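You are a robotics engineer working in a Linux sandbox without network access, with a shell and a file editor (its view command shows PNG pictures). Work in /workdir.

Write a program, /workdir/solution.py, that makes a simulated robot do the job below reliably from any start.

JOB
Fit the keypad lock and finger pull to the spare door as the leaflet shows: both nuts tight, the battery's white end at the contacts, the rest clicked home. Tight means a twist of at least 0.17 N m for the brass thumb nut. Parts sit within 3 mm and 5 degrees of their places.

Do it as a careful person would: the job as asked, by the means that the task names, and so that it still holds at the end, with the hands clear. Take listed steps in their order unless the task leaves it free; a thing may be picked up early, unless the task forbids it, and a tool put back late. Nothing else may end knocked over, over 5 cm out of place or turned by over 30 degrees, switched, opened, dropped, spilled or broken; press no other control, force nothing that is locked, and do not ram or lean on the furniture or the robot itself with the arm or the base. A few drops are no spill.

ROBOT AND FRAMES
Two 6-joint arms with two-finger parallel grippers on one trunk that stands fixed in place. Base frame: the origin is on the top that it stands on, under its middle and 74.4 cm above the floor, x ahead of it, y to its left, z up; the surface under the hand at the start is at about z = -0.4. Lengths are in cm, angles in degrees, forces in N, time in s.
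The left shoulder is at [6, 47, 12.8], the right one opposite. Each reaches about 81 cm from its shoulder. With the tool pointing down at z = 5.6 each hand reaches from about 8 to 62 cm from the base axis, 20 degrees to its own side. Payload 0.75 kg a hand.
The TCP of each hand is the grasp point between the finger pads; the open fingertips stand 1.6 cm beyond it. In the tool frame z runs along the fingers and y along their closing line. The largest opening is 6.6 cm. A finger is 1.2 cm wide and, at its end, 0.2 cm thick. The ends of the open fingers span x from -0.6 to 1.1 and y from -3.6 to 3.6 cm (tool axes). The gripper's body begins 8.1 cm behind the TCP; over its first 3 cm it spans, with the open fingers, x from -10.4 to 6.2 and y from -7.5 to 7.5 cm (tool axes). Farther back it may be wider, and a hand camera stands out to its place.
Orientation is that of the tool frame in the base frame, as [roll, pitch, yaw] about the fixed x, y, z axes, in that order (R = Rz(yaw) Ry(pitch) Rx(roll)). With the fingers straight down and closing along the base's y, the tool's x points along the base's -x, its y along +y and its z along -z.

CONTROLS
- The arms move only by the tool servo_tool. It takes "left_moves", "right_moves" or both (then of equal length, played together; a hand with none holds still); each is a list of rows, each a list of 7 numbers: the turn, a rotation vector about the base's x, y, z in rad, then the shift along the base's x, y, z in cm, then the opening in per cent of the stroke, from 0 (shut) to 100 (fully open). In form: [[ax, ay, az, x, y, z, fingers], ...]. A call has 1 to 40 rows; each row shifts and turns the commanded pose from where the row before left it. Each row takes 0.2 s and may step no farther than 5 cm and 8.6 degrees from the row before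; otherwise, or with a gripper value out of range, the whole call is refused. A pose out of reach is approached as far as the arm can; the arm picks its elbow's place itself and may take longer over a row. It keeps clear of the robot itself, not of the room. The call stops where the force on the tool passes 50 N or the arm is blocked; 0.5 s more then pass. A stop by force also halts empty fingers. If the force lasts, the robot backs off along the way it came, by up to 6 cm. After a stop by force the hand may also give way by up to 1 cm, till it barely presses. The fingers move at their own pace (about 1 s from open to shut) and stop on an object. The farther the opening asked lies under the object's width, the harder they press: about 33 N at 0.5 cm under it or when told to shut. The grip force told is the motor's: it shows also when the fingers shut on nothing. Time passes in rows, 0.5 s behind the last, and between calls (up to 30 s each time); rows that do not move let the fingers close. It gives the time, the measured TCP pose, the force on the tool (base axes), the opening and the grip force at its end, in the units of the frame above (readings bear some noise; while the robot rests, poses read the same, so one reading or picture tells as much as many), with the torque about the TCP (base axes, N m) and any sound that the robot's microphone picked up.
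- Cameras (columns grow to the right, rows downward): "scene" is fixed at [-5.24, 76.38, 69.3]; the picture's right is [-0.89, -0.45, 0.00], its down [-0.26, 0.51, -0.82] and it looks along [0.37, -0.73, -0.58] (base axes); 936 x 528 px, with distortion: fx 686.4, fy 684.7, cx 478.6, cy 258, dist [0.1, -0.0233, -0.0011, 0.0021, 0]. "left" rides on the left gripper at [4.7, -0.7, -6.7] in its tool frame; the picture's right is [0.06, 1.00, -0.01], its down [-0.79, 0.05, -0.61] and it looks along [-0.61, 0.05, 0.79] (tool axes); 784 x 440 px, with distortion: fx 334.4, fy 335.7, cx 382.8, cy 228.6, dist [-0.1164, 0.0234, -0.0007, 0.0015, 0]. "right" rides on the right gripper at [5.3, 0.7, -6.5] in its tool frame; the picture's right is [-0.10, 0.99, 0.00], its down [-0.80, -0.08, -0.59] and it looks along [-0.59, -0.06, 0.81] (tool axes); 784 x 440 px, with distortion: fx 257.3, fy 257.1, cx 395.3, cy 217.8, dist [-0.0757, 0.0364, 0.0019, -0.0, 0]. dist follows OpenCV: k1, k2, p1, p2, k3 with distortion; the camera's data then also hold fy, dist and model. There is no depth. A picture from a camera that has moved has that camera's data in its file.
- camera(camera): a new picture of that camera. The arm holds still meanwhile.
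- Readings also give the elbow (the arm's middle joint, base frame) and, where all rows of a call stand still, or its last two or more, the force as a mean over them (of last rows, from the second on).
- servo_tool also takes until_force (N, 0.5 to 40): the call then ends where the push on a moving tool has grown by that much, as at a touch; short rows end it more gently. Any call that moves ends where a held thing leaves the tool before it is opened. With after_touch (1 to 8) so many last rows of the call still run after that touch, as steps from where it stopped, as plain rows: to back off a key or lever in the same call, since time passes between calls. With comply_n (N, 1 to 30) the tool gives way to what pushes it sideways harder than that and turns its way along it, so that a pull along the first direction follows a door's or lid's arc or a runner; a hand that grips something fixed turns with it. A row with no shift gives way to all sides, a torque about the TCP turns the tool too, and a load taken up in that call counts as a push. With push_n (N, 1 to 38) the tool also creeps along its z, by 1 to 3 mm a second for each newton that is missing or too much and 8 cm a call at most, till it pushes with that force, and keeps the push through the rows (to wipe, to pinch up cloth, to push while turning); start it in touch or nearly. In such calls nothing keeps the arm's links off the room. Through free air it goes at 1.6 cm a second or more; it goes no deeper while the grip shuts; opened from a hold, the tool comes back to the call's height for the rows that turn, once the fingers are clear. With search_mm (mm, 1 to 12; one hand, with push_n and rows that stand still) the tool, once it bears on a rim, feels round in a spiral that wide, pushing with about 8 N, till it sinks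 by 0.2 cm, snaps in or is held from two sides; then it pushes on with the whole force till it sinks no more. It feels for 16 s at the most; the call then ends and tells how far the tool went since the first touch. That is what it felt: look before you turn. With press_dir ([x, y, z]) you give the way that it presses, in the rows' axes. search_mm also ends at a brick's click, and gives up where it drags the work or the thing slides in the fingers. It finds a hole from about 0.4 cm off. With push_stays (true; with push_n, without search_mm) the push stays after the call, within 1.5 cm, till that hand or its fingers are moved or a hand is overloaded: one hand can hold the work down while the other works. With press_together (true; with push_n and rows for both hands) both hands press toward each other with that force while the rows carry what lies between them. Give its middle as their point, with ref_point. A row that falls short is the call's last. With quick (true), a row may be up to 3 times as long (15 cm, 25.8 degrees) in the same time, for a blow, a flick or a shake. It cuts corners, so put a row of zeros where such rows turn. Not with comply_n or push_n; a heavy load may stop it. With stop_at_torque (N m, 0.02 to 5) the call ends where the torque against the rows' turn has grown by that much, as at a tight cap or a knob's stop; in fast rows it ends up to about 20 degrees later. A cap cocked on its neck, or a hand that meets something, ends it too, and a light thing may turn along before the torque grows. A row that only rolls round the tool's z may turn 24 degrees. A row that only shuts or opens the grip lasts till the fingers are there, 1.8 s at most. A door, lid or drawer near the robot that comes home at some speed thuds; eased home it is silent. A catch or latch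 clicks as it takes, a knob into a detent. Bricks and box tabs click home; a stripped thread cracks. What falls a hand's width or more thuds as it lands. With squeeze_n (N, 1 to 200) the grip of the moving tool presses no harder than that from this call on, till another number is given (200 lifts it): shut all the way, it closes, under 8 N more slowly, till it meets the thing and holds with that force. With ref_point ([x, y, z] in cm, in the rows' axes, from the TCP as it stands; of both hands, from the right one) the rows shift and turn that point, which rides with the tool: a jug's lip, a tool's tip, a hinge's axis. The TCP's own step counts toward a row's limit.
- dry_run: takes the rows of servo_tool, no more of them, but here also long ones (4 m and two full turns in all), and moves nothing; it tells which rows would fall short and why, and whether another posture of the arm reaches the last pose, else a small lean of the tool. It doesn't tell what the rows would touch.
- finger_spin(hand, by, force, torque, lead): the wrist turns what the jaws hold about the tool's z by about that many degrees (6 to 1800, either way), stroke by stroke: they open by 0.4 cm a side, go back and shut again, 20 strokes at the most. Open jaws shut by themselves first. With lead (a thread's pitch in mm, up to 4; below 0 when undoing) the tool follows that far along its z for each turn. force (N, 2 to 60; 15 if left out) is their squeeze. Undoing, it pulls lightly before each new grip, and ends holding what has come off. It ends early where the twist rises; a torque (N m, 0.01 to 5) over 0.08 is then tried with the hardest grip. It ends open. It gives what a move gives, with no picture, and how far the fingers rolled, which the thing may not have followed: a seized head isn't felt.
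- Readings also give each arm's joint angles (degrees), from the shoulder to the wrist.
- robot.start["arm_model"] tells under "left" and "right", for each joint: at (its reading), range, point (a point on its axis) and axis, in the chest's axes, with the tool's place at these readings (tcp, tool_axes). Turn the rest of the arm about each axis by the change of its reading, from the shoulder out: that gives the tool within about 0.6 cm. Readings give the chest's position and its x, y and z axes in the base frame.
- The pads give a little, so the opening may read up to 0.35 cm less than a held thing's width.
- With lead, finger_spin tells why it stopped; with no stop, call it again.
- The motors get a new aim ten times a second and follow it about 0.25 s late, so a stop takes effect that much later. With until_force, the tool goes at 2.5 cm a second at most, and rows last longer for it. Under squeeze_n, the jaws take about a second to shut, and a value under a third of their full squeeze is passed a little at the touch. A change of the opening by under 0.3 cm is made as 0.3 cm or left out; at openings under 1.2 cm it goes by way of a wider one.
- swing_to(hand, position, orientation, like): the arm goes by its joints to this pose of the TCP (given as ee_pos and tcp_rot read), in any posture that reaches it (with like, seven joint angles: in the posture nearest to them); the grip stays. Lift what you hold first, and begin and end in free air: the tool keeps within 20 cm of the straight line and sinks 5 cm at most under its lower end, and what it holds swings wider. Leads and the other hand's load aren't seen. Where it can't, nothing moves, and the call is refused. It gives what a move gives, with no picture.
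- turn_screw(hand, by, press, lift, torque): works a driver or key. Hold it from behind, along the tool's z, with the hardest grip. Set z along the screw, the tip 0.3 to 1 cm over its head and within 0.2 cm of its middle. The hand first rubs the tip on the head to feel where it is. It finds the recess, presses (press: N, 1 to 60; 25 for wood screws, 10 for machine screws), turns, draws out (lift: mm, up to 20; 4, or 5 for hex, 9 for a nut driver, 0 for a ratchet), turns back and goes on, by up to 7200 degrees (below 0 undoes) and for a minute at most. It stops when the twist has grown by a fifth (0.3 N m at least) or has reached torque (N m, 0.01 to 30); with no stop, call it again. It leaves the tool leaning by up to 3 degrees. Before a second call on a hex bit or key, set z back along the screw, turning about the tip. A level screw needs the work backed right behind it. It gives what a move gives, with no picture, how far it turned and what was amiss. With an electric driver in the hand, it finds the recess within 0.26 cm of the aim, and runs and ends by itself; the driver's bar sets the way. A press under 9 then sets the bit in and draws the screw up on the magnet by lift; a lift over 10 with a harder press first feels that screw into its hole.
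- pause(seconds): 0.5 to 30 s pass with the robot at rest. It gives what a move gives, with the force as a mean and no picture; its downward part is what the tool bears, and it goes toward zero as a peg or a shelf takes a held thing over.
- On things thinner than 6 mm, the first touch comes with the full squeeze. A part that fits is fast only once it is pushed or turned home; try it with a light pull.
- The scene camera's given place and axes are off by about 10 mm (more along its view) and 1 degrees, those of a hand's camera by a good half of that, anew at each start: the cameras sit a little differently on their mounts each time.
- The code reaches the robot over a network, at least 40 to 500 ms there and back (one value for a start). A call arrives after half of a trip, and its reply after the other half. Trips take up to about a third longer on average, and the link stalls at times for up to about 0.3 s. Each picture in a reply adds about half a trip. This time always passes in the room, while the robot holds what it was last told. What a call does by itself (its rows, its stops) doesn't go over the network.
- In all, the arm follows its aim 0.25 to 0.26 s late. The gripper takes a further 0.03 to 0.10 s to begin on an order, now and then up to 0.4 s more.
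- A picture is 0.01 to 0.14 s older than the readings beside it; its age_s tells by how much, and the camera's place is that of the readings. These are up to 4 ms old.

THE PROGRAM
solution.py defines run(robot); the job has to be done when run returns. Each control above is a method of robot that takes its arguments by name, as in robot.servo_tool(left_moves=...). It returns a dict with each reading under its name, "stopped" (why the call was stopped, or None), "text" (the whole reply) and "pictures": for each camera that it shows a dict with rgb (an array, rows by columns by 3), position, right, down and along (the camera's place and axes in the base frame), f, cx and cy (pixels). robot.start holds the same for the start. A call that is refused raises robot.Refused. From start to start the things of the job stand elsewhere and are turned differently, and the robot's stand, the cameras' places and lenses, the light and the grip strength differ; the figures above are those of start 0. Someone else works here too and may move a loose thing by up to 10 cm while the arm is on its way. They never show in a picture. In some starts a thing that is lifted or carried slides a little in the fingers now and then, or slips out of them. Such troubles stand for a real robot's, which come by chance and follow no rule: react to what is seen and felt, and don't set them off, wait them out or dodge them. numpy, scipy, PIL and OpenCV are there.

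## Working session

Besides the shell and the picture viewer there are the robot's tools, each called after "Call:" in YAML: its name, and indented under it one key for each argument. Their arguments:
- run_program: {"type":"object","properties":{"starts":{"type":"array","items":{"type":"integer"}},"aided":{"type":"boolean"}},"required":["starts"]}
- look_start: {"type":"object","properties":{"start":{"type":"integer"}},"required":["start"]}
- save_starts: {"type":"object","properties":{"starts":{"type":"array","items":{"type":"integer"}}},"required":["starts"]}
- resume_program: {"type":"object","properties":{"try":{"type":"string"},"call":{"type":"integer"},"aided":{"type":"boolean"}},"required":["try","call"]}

Start 0 reads:
t: 0.0
left_ee_pos: [39.57, 47.16, 27.22]
left_tcp_rot: [-180.0, -1.2, 180.0]
left_wrist_force: [0.4, -0.1, -0.1]
left_moment: [-0.03, 0.02, 0.04]
left_gripper_width: 6.59
left_grip_force: 0.0
left_joint angles: [-0.3, -3.2, 0.0, 85.3, 0.0, 99.2, -0.3]
left_elbow: [10.31, 46.99, 43.09]
right_ee_pos: [30.77, -28.34, 27.93]
right_tcp_rot: [-179.3, -1.0, -179.8]
right_wrist_force: [0.3, -0.5, 0.7]
right_moment: [0.0, 0.01, 0.0]
right_gripper_width: 6.59
right_grip_force: 0.1
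right_joint angles: [37.0, -7.9, 0.0, 89.1, 0.0, 100.0, 36.7]
right_elbow: [7.4, -45.91, 43.32]
chest position: [-0.02, 0.0, 12.8]
chest axes: [[1.0, 0.0, 0.0], [0.0, 1.0, 0.0], [0.0, 0.0, 1.0]]
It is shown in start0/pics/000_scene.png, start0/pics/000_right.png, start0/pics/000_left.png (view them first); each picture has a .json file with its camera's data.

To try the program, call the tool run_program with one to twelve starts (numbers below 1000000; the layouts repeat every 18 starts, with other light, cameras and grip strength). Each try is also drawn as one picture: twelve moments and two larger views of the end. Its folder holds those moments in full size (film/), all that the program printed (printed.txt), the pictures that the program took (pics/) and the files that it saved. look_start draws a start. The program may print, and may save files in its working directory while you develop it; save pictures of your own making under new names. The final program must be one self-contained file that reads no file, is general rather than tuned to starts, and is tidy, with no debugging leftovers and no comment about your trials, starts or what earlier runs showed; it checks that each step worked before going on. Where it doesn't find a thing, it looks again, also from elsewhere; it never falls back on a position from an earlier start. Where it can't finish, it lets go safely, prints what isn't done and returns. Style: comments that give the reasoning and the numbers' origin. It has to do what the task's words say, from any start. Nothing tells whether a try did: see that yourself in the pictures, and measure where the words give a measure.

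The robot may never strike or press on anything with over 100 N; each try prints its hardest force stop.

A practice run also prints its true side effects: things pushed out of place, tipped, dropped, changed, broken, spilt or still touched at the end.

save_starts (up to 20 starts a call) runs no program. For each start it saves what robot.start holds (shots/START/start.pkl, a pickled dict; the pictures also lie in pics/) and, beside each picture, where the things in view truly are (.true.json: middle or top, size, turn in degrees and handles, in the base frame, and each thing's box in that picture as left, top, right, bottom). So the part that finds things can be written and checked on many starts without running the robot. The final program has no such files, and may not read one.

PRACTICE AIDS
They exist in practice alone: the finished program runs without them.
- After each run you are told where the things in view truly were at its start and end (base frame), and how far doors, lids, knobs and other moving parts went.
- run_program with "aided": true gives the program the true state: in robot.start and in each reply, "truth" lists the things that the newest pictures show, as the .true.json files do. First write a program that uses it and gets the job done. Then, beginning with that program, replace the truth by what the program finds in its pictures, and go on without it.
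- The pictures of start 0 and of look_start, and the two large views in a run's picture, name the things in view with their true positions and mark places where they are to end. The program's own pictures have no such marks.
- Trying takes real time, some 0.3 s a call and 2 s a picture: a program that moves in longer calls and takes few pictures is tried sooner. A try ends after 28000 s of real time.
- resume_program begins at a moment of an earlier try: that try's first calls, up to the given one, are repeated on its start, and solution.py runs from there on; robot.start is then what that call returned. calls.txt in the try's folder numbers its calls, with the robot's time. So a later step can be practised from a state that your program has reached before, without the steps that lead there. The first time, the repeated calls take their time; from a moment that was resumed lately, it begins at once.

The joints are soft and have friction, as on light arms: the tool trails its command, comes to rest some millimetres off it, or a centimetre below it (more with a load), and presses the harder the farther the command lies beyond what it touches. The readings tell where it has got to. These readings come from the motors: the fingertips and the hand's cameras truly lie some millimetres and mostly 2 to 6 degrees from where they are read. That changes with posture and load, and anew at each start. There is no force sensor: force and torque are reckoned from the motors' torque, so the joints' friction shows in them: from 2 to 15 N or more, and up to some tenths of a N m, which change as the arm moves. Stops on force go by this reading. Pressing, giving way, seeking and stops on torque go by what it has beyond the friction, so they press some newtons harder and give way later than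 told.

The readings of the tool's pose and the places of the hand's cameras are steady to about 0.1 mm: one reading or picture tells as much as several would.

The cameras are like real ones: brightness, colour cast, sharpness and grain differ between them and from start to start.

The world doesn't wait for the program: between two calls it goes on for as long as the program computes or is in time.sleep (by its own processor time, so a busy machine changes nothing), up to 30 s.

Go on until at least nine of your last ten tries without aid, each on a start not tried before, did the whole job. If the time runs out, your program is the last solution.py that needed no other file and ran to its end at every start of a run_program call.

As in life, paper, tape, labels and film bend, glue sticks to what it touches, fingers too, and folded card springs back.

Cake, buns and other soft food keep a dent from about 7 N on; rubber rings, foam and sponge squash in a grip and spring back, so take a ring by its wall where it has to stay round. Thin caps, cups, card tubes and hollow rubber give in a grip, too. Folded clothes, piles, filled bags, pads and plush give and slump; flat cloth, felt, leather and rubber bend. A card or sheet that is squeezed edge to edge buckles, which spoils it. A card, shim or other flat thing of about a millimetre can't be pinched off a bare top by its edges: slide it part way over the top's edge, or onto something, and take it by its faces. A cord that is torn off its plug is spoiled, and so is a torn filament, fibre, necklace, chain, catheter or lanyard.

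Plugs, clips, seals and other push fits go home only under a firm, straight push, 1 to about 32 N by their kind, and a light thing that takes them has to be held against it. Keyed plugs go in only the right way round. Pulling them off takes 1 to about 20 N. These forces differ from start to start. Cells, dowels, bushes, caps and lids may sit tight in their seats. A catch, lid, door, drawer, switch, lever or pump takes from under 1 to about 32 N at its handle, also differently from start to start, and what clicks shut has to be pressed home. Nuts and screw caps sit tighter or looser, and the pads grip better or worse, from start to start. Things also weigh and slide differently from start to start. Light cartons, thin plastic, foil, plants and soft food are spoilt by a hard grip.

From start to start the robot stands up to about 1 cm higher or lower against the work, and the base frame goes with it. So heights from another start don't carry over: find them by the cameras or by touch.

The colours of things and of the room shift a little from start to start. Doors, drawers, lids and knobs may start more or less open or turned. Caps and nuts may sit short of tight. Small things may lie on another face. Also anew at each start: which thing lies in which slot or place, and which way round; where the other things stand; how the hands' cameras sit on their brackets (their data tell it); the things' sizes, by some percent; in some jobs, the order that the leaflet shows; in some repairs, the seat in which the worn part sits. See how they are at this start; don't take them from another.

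```bash
cd /workdir; ls -laR . | head -50; cat start0/pics/*.json; nproc; free -g; python3 -c "import cv2, scipy, numpy; print(cv2.__version__, scipy.__version__, numpy.__version__)"
```

```text
.:
total 16
drwxr-xr-x  4 agent agent 4096 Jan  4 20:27 .
drwxr-xr-x 22 root  root  4096 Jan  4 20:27 ..
drwxr-xr-x  2 agent agent 4096 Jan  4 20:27 pics
drwxr-xr-x  3 agent agent 4096 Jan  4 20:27 start0

./pics:
total 8
drwxr-xr-x 2 agent agent 4096 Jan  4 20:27 .
drwxr-xr-x 4 agent agent 4096 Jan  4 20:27 ..

./start0:
total 12
drwxr-xr-x 3 agent agent 4096 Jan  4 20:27 .
drwxr-xr-x 4 agent agent 4096 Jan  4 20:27 ..
drwxr-xr-x 2 agent agent 4096 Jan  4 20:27 pics

./start0/pics:
total 1432
drwxr-xr-x 2 agent agent   4096 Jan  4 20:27 .
drwxr-xr-x 3 agent agent   4096 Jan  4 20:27 ..
-rw-r--r-- 1 agent agent    271 Jan  1  1970 000_left.json
-rw-r--r-- 1 agent agent 372750 Jan  1  1970 000_left.png
-rw-r--r-- 1 agent agent    274 Jan  1  1970 000_right.json
-rw-r--r-- 1 agent agent 396614 Jan  1  1970 000_right.png
-rw-r--r-- 1 agent agent    271 Jan  1  1970 000_scene.json
-rw-r--r-- 1 agent agent 668691 Jan  1  1970 000_scene.png
{"position": [34.89, 46.5, 34.04], "right": [-0.0624, 0.998, 0.009], "down": [0.8029, 0.0449, 0.5943], "along": [0.5927, 0.0443, -0.8042], "f": 334.4, "cx": 382.8, "cy": 228.6, "fy": 335.7, "dist": [-0.1164, 0.0234, -0.0007, 0.0015, 0], "model": "radial", "age_s": 0.038}{"position": [25.58, -27.49, 34.64], "right": [0.0995, 0.9949, -0.0144], "down": [0.8125, -0.0728, 0.5784], "along": [0.5745, -0.0692, -0.8156], "f": 257.3, "cx": 395.3, "cy": 217.8, "fy": 257.1, "dist": [-0.0757, 0.0364, 0.0019, -0.0, 0], "model": "radial", "age_s": 0.053}{"position": [-5.24, 76.38, 69.3], "right": [-0.8928, -0.4505, 0.0], "down": [-0.2595, 0.5143, -0.8174], "along":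 [0.3683, -0.7298, -0.5761], "f": 686.4, "cx": 478.6, "cy": 258.0, "fy": 684.7, "dist": [0.1, -0.0233, -0.0011, 0.0021, 0], "model": "radial", "age_s": 0.021}2
               total        used        free      shared  buff/cache   available
Mem:               3           0           3           0           0           3
Swap:              0           0           0
4.12.0 1.16.1 2.3.5
```

View /workdir/start0/pics/000_scene.png

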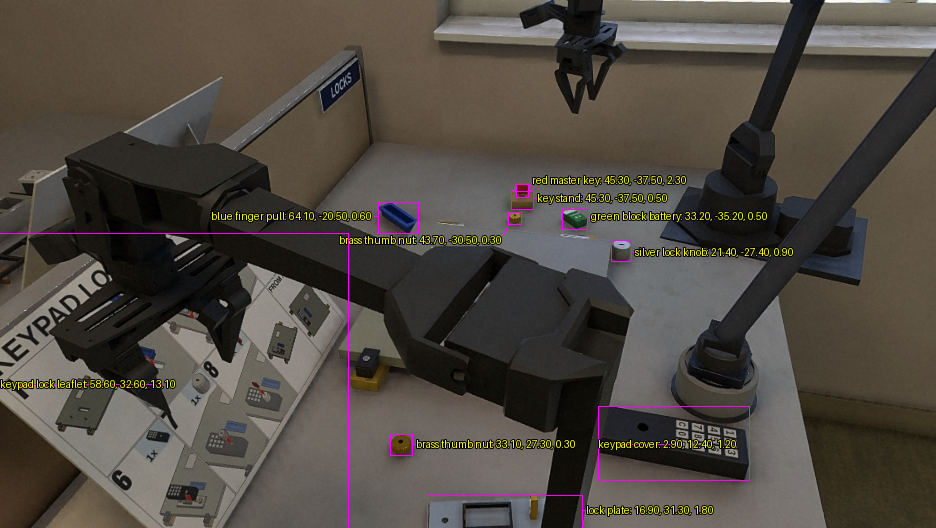

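View /workdir/start0/pics/000_right.png

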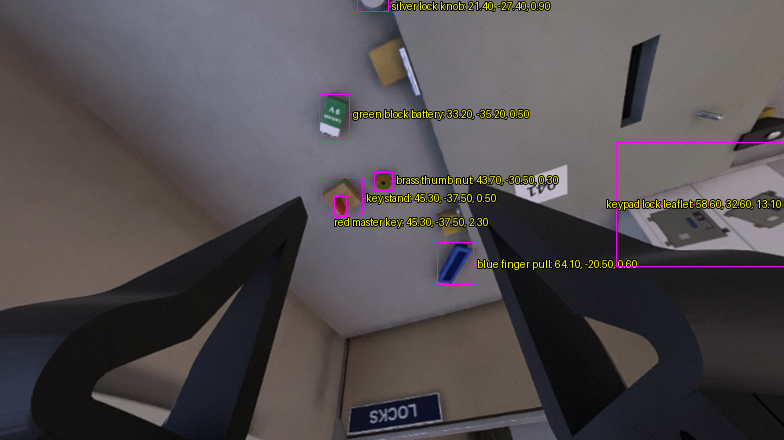

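View /workdir/start0/pics/000_left.png

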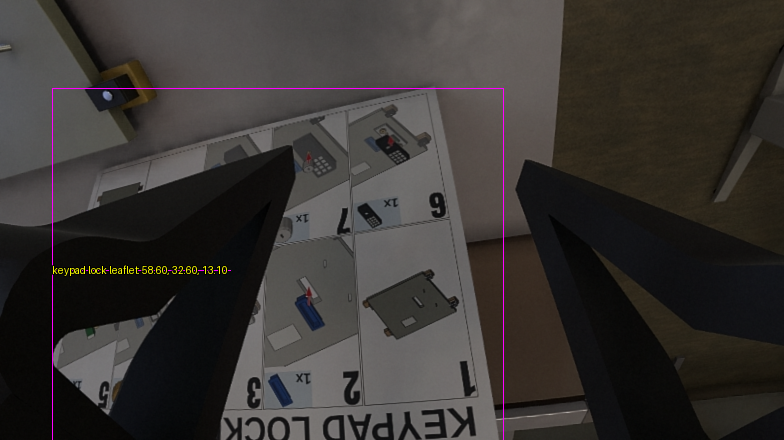

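Call:
save_starts:
  starts: [0,1,2,3,4,5,6,7,8,9,10,11,12,13,14,15,16,17]

```text
shots/0: start.pkl, pics/000_scene.true.json, pics/000_right.true.json, pics/000_left.true.json
shots/1: start.pkl, pics/000_scene.true.json, pics/000_right.true.json, pics/000_left.true.json
shots/2: start.pkl, pics/000_scene.true.json, pics/000_right.true.json, pics/000_left.true.json
shots/3: start.pkl, pics/000_scene.true.json, pics/000_right.true.json, pics/000_left.true.json
shots/4: start.pkl, pics/000_scene.true.json, pics/000_right.true.json, pics/000_left.true.json
shots/5: start.pkl, pics/000_scene.true.json, pics/000_right.true.json, pics/000_left.true.json
shots/6: start.pkl, pics/000_scene.true.json, pics/000_right.true.json, pics/000_left.true.json
shots/7: start.pkl, pics/000_scene.true.json, pics/000_right.true.json, pics/000_left.true.json
shots/8: start.pkl, pics/000_scene.true.json, pics/000_right.true.json, pics/000_left.true.json
shots/9: start.pkl, pics/000_scene.true.json, pics/000_right.true.json, pics/000_left.true.json
shots/10: start.pkl, pics/000_scene.true.json, pics/000_right.true.json, pics/000_left.true.json
shots/11: start.pkl, pics/000_scene.true.json, pics/000_right.true.json, pics/000_left.true.json
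shots/12: start.pkl, pics/000_scene.true.json, pics/000_right.true.json, pics/000_left.true.json
shots/13: start.pkl, pics/000_scene.true.json, pics/000_right.true.json, pics/000_left.true.json
shots/14: start.pkl, pics/000_scene.true.json, pics/000_right.true.json, pics/000_left.true.json
shots/15: start.pkl, pics/000_scene.true.json, pics/000_right.true.json, pics/000_left.true.json
shots/16: start.pkl, pics/000_scene.true.json, pics/000_right.true.json, pics/000_left.true.json
shots/17: start.pkl, pics/000_scene.true.json, pics/000_right.true.json, pics/000_left.true.json
```

Call:
look_start:
  start: 1

```text
t: 0.0
left_ee_pos: [34.19, 8.58, 24.46]
left_tcp_rot: [178.9, -0.8, 179.6]
left_wrist_force: [0.8, 1.1, -0.5]
left_moment: [0.0, 0.0, 0.0]
left_gripper_width: 6.6
left_grip_force: 0.1
left_joint angles: [53.7, 27.6, 0.0, 47.3, 0.0, 106.5, 53.2]
left_elbow: [17.39, 31.49, 36.58]
right_ee_pos: [31.21, -16.42, 22.61]
right_tcp_rot: [-179.1, -0.8, -179.8]
right_wrist_force: [0.3, -0.1, -0.6]
right_moment: [0.03, 0.0, 0.0]
right_gripper_width: 6.6
right_grip_force: 0.1
right_joint angles: [50.5, 8.0, 0.0, 80.3, 0.1, 93.0, 50.2]
right_elbow: [12.39, -39.2, 41.69]
chest position: [-0.01, 0.0, 12.8]
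chest axes: [[1.0, -0.0001, 0.0], [0.0001, 1.0, 0.0], [0.0, 0.0, 1.0]]
pictures: runs/002_start1/pics/000_scene.png, runs/002_start1/pics/000_right.png, runs/002_start1/pics/000_left.png
```

```bash
cd /workdir; for c in scene right left; do cat shots/0/pics/000_$c.true.json; echo; done; python3 -c "
import pickle
d=pickle.load(open('shots/0/start.pkl','rb'))
for k,v in d.items():
    if k=='pictures':
        for c,p in v.items(): print(c,{a:(b.shape if a=='rgb' else b) for a,b in p.items()})
    else: print(k,repr(v))
"; ls shots/0/pics
```

```text
{"time_s": 0.0, "things": [{"name": "lock plate", "centre": [16.9, 31.3, 1.8], "size": [5.6, 17.4, 4.4], "yaw": -61.0, "tilt": 0, "foot_top_z": [-0.4, 4.0], "box": [427, 495, 582, 530]}, {"name": "blue finger pull", "centre": [64.1, -20.5, 0.6], "size": [3.2, 10.2, 2.0], "yaw": -114.0, "tilt": 0, "foot_top_z": [-0.4, 1.6], "box": [378, 202, 418, 233]}, {"name": "brass thumb nut", "centre": [43.7, -30.5, 0.3], "size": [2.5, 2.5, 1.4], "yaw": -1.0, "tilt": 0, "foot_top_z": [-0.4, 1.0], "box": [508, 212, 521, 224]}, {"name": "brass thumb nut", "centre": [33.1, 27.3, 0.3], "size": [2.5, 2.5, 1.4], "yaw": -107.0, "tilt": 0, "foot_top_z": [-0.4, 1.0], "box": [390, 434, 412, 455]}, {"name": "green block battery", "centre": [33.2, -35.2, 0.5], "size": [2.6, 4.8, 1.8], "yaw": -122.0, "tilt": 0, "foot_top_z": [-0.4, 1.4], "box": [562, 209, 587, 229]}, {"name": "keypad cover", "centre": [2.9, 12.4, 1.2], "size": [5.6, 17.4, 3.1], "yaw": 103.0, "tilt": 0, "foot_top_z": [-0.4, 2.7], "box": [598, 406, 749, 480]}, {"name": "silver lock knob", "centre": [21.4, -27.4, 0.9], "size": [3.2, 3.2, 2.5], "yaw": -69.0, "tilt": 0, "foot_top_z": [-0.4, 2.1], "box": [611, 240, 631, 261]}, {"name": "red master key", "centre": [45.3, -37.5, 2.3], "size":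 [0.6, 2.4, 3.9], "yaw": -71.0, "tilt": 0, "foot_top_z": [0.3, 4.2], "box": [516, 184, 528, 197]}, {"name": "keypad lock leaflet", "centre": [58.6, 32.6, 13.1], "size": [42.7, 19.6, 27.0], "yaw": -75.0, "tilt": 0, "foot_top_z": [-0.4, 26.6], "box": [-23, 233, 348, 539]}, {"name": "key stand", "centre": [45.3, -37.5, 0.5], "size": [4.4, 4.4, 1.8], "yaw": -67.0, "tilt": 0, "foot_top_z": [-0.4, 1.4], "box": [511, 191, 533, 209]}]}
{"time_s": 0.0, "things": [{"name": "lock plate", "centre": [16.9, 31.3, 1.8], "size": [5.6, 17.4, 4.4], "yaw": -61.0, "tilt": 0, "foot_top_z": [-0.4, 4.0]}, {"name": "blue finger pull", "centre": [64.1, -20.5, 0.6], "size": [3.2, 10.2, 2.0], "yaw": -114.0, "tilt": 0, "foot_top_z": [-0.4, 1.6], "box": [437, 242, 473, 284]}, {"name": "brass thumb nut", "centre": [43.7, -30.5, 0.3], "size": [2.5, 2.5, 1.4], "yaw": -1.0, "tilt": 0, "foot_top_z": [-0.4, 1.0], "box": [374, 172, 392, 190]}, {"name": "brass thumb nut", "centre": [33.1, 27.3, 0.3], "size": [2.5, 2.5, 1.4], "yaw": -107.0, "tilt": 0, "foot_top_z": [-0.4, 1.0]}, {"name": "green block battery", "centre": [33.2, -35.2, 0.5], "size": [2.6, 4.8, 1.8], "yaw": -122.0, "tilt": 0, "foot_top_z": [-0.4, 1.4], "box": [319, 94, 349, 137]}, {"name": "keypad cover", "centre": [2.9, 12.4, 1.2], "size": [5.6, 17.4, 3.1], "yaw": 103.0, "tilt": 0, "foot_top_z": [-0.4, 2.7]}, {"name": "silver lock knob", "centre": [21.4, -27.4, 0.9], "size": [3.2, 3.2, 2.5], "yaw": -69.0, "tilt": 0, "foot_top_z": [-0.4, 2.1], "box": [357, -3, 388, 11]}, {"name": "red master key", "centre": [45.3, -37.5, 2.3], "size": [0.6, 2.4, 3.9], "yaw": -71.0, "tilt": 0, "foot_top_z": [0.3, 4.2], "box": [334, 196, 346, 216]}, {"name": "keypad lock leaflet", "centre": [58.6, 32.6, 13.1], "size": [42.7, 19.6, 27.0], "yaw": -75.0, "tilt": 0,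 "foot_top_z": [-0.4, 26.6], "box": [616, 142, 824, 266]}, {"name": "key stand", "centre": [45.3, -37.5, 0.5], "size": [4.4, 4.4, 1.8], "yaw": -67.0, "tilt": 0, "foot_top_z": [-0.4, 1.4], "box": [321, 177, 362, 215]}]}
{"time_s": 0.0, "things": [{"name": "lock plate", "centre": [16.9, 31.3, 1.8], "size": [5.6, 17.4, 4.4], "yaw": -61.0, "tilt": 0, "foot_top_z": [-0.4, 4.0]}, {"name": "blue finger pull", "centre": [64.1, -20.5, 0.6], "size": [3.2, 10.2, 2.0], "yaw": -114.0, "tilt": 0, "foot_top_z": [-0.4, 1.6]}, {"name": "brass thumb nut", "centre": [43.7, -30.5, 0.3], "size": [2.5, 2.5, 1.4], "yaw": -1.0, "tilt": 0, "foot_top_z": [-0.4, 1.0]}, {"name": "brass thumb nut", "centre": [33.1, 27.3, 0.3], "size": [2.5, 2.5, 1.4], "yaw": -107.0, "tilt": 0, "foot_top_z": [-0.4, 1.0]}, {"name": "green block battery", "centre": [33.2, -35.2, 0.5], "size": [2.6, 4.8, 1.8], "yaw": -122.0, "tilt": 0, "foot_top_z": [-0.4, 1.4]}, {"name": "keypad cover", "centre": [2.9, 12.4, 1.2], "size": [5.6, 17.4, 3.1], "yaw": 103.0, "tilt": 0, "foot_top_z": [-0.4, 2.7]}, {"name": "silver lock knob", "centre": [21.4, -27.4, 0.9], "size": [3.2, 3.2, 2.5], "yaw": -69.0, "tilt": 0, "foot_top_z": [-0.4, 2.1]}, {"name": "red master key", "centre": [45.3, -37.5, 2.3], "size": [0.6, 2.4, 3.9], "yaw": -71.0, "tilt": 0, "foot_top_z": [0.3, 4.2]}, {"name": "keypad lock leaflet", "centre": [58.6, 32.6, 13.1], "size": [42.7, 19.6, 27.0], "yaw": -75.0, "tilt": 0, "foot_top_z": [-0.4, 26.6], "box": [52, 88, 503, 456]}, {"name": "key stand", "centre": [45.3, -37.5, 0.5], "size": [4.4, 4.4, 1.8], "yaw": -67.0, "tilt": 0, "foot_top_z": [-0.4, 1.4]}]}
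stopped None
text 't: 0.0\nleft_ee_pos: [39.57, 47.16, 27.22]\nleft_tcp_rot: [-180.0, -1.2, 180.0]\nleft_wrist_force: [0.4, -0.1, -0.1]\nleft_moment: [-0.03, 0.02, 0.04]\nleft_gripper_width: 6.59\nleft_grip_force: 0.0\nleft_joint angles: [-0.3, -3.2, 0.0, 85.3, 0.0, 99.2, -0.3]\nleft_elbow: [10.31, 46.99, 43.09]\nright_ee_pos: [30.77, -28.34, 27.93]\nright_tcp_rot: [-179.3, -1.0, -179.8]\nright_wrist_force: [0.3, -0.5, 0.7]\nright_moment: [0.0, 0.01, 0.0]\nright_gripper_width: 6.59\nright_grip_force: 0.1\nright_joint angles: [37.0, -7.9, 0.0, 89.1, 0.0, 100.0, 36.7]\nright_elbow: [7.4, -45.91, 43.32]\nchest position: [-0.02, 0.0, 12.8]\nchest axes: [[1.0, 0.0, 0.0], [0.0, 1.0, 0.0], [0.0, 0.0, 1.0]]'
t 0.0
left_ee_pos [39.57, 47.16, 27.22]
left_tcp_rot [-180.0, -1.2, 180.0]
left_wrist_force [0.4, -0.1, -0.1]
left_moment [-0.03, 0.02, 0.04]
left_gripper_width 6.59
left_grip_force 0.0
left_joint angles [-0.3, -3.2, 0.0, 85.3, 0.0, 99.2, -0.3]
left_elbow [10.31, 46.99, 43.09]
right_ee_pos [30.77, -28.34, 27.93]
right_tcp_rot [-179.3, -1.0, -179.8]
right_wrist_force [0.3, -0.5, 0.7]
right_moment [0.0, 0.01, 0.0]
right_gripper_width 6.59
right_grip_force 0.1
right_joint angles [37.0, -7.9, 0.0, 89.1, 0.0, 100.0, 36.7]
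right_elbow [7.4, -45.91, 43.32]
chest position [-0.02, 0.0, 12.8]
chest axes [[1.0, 0.0, 0.0], [0.0, 1.0, 0.0], [0.0, 0.0, 1.0]]
scene {'position': array([-5.24, 76.38, 69.3 ]), 'right': array([-0.8928, -0.4505,  0.    ]), 'down': array([-0.2595,  0.5143, -0.8174]), 'along': array([ 0.3683, -0.7298, -0.5761]), 'f': 686.4, 'cx': 478.6, 'cy': 258.0, 'fy': 684.7, 'dist': array([ 0.1   , -0.0233, -0.0011,  0.0021,  0.    ]), 'model': 'radial', 'age_s': 0.021, 'rgb': (528, 936, 3)}
right {'position': array([ 25.58, -27.49,  34.64]), 'right': array([ 0.0995,  0.9949, -0.0144]), 'down': array([ 0.8125, -0.0728,  0.5784]), 'along': array([ 0.5745, -0.0692, -0.8156]), 'f': 257.3, 'cx': 395.3, 'cy': 217.8, 'fy': 257.1, 'dist': array([-0.0757,  0.0364,  0.0019, -0.    ,  0.    ]), 'model': 'radial', 'age_s': 0.053, 'rgb': (440, 784, 3)}
left {'position': array([34.89, 46.5 , 34.04]), 'right': array([-0.0624,  0.998 ,  0.009 ]), 'down': array([0.8029, 0.0449, 0.5943]), 'along': array([ 0.5927,  0.0443, -0.8042]), 'f': 334.4, 'cx': 382.8, 'cy': 228.6, 'fy': 335.7, 'dist': array([-0.1164,  0.0234, -0.0007,  0.0015,  0.    ]), 'model': 'radial', 'age_s': 0.038, 'rgb': (440, 784, 3)}
arm_model {'left': {'at': [-0.3, -3.17, 0.0, 85.3, 0.02, 99.16, -0.32], 'range': [[-175.0, 175.0], [-104.0, 70.0], [0.0, 0.0], [2.0, 178.0], [-175.0, 175.0], [-105.0, 126.0], [-175.0, 175.0]], 'point': [[6.0, 47.0, -4.8], [6.0, 47.0, 0.0], [6.0, 47.0, 0.0], [10.28, 47.02, 30.29], [30.1, 47.13, 33.03], [40.0, 47.18, 34.4], [39.77, 47.17, 23.92]], 'axis': [[0.0, 0.0, -1.0], [-0.0053, 1.0, 0.0], [0.0, 0.0, 0.0], [-0.0053, 1.0, 0.0], [-0.9906, -0.0052, -0.1369], [-0.0052, 1.0, -0.0004], [0.0225, 0.0005, 0.9997]], 'slides': [False, False, False, False, False, False, False], 'tcp': [39.56, 47.17, 14.43], 'tool_axes':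 [[-0.9998, -0.0004, 0.0217], [-0.0004, 1.0, -0.0005], [-0.0217, -0.0005, -0.9998]]}, 'right': {'at': [37.0, -7.9, 0.0, 89.13, 0.02, 100.02, 36.71], 'range': [[-175.0, 175.0], [-104.0, 70.0], [0.0, 0.0], [2.0, 178.0], [-175.0, 175.0], [-105.0, 126.0], [-175.0, 175.0]], 'point': [[6.0, -47.0, -4.8], [6.0, -47.0, 0.0], [6.0, -47.0, 0.0], [7.42, -45.93, 30.54], [23.2, -34.04, 33.59], [31.1, -28.09, 35.11], [30.91, -28.22, 24.64]], 'axis': [[0.0, 0.0, 1.0], [-0.6018, 0.7987, 0.0], [0.0, 0.0, 0.0], [-0.6018, 0.7987, 0.0], [0.7893, 0.5947, 0.1526], [-0.6018, 0.7986, 0.0003], [-0.0176, -0.0128, -0.9998]], 'slides': [False, False, False, False, False, False, False], 'tcp': [30.75, -28.35, 15.14], 'tool_axes': [[-0.9998, -0.0042, 0.0169], [-0.0044, 0.9999, -0.0128], [-0.0168, -0.0128, -0.9998]]}}
000_left.json
000_left.png
000_left.true.json
000_right.json
000_right.png
000_right.true.json
000_scene.json
000_scene.png
000_scene.true.json
```

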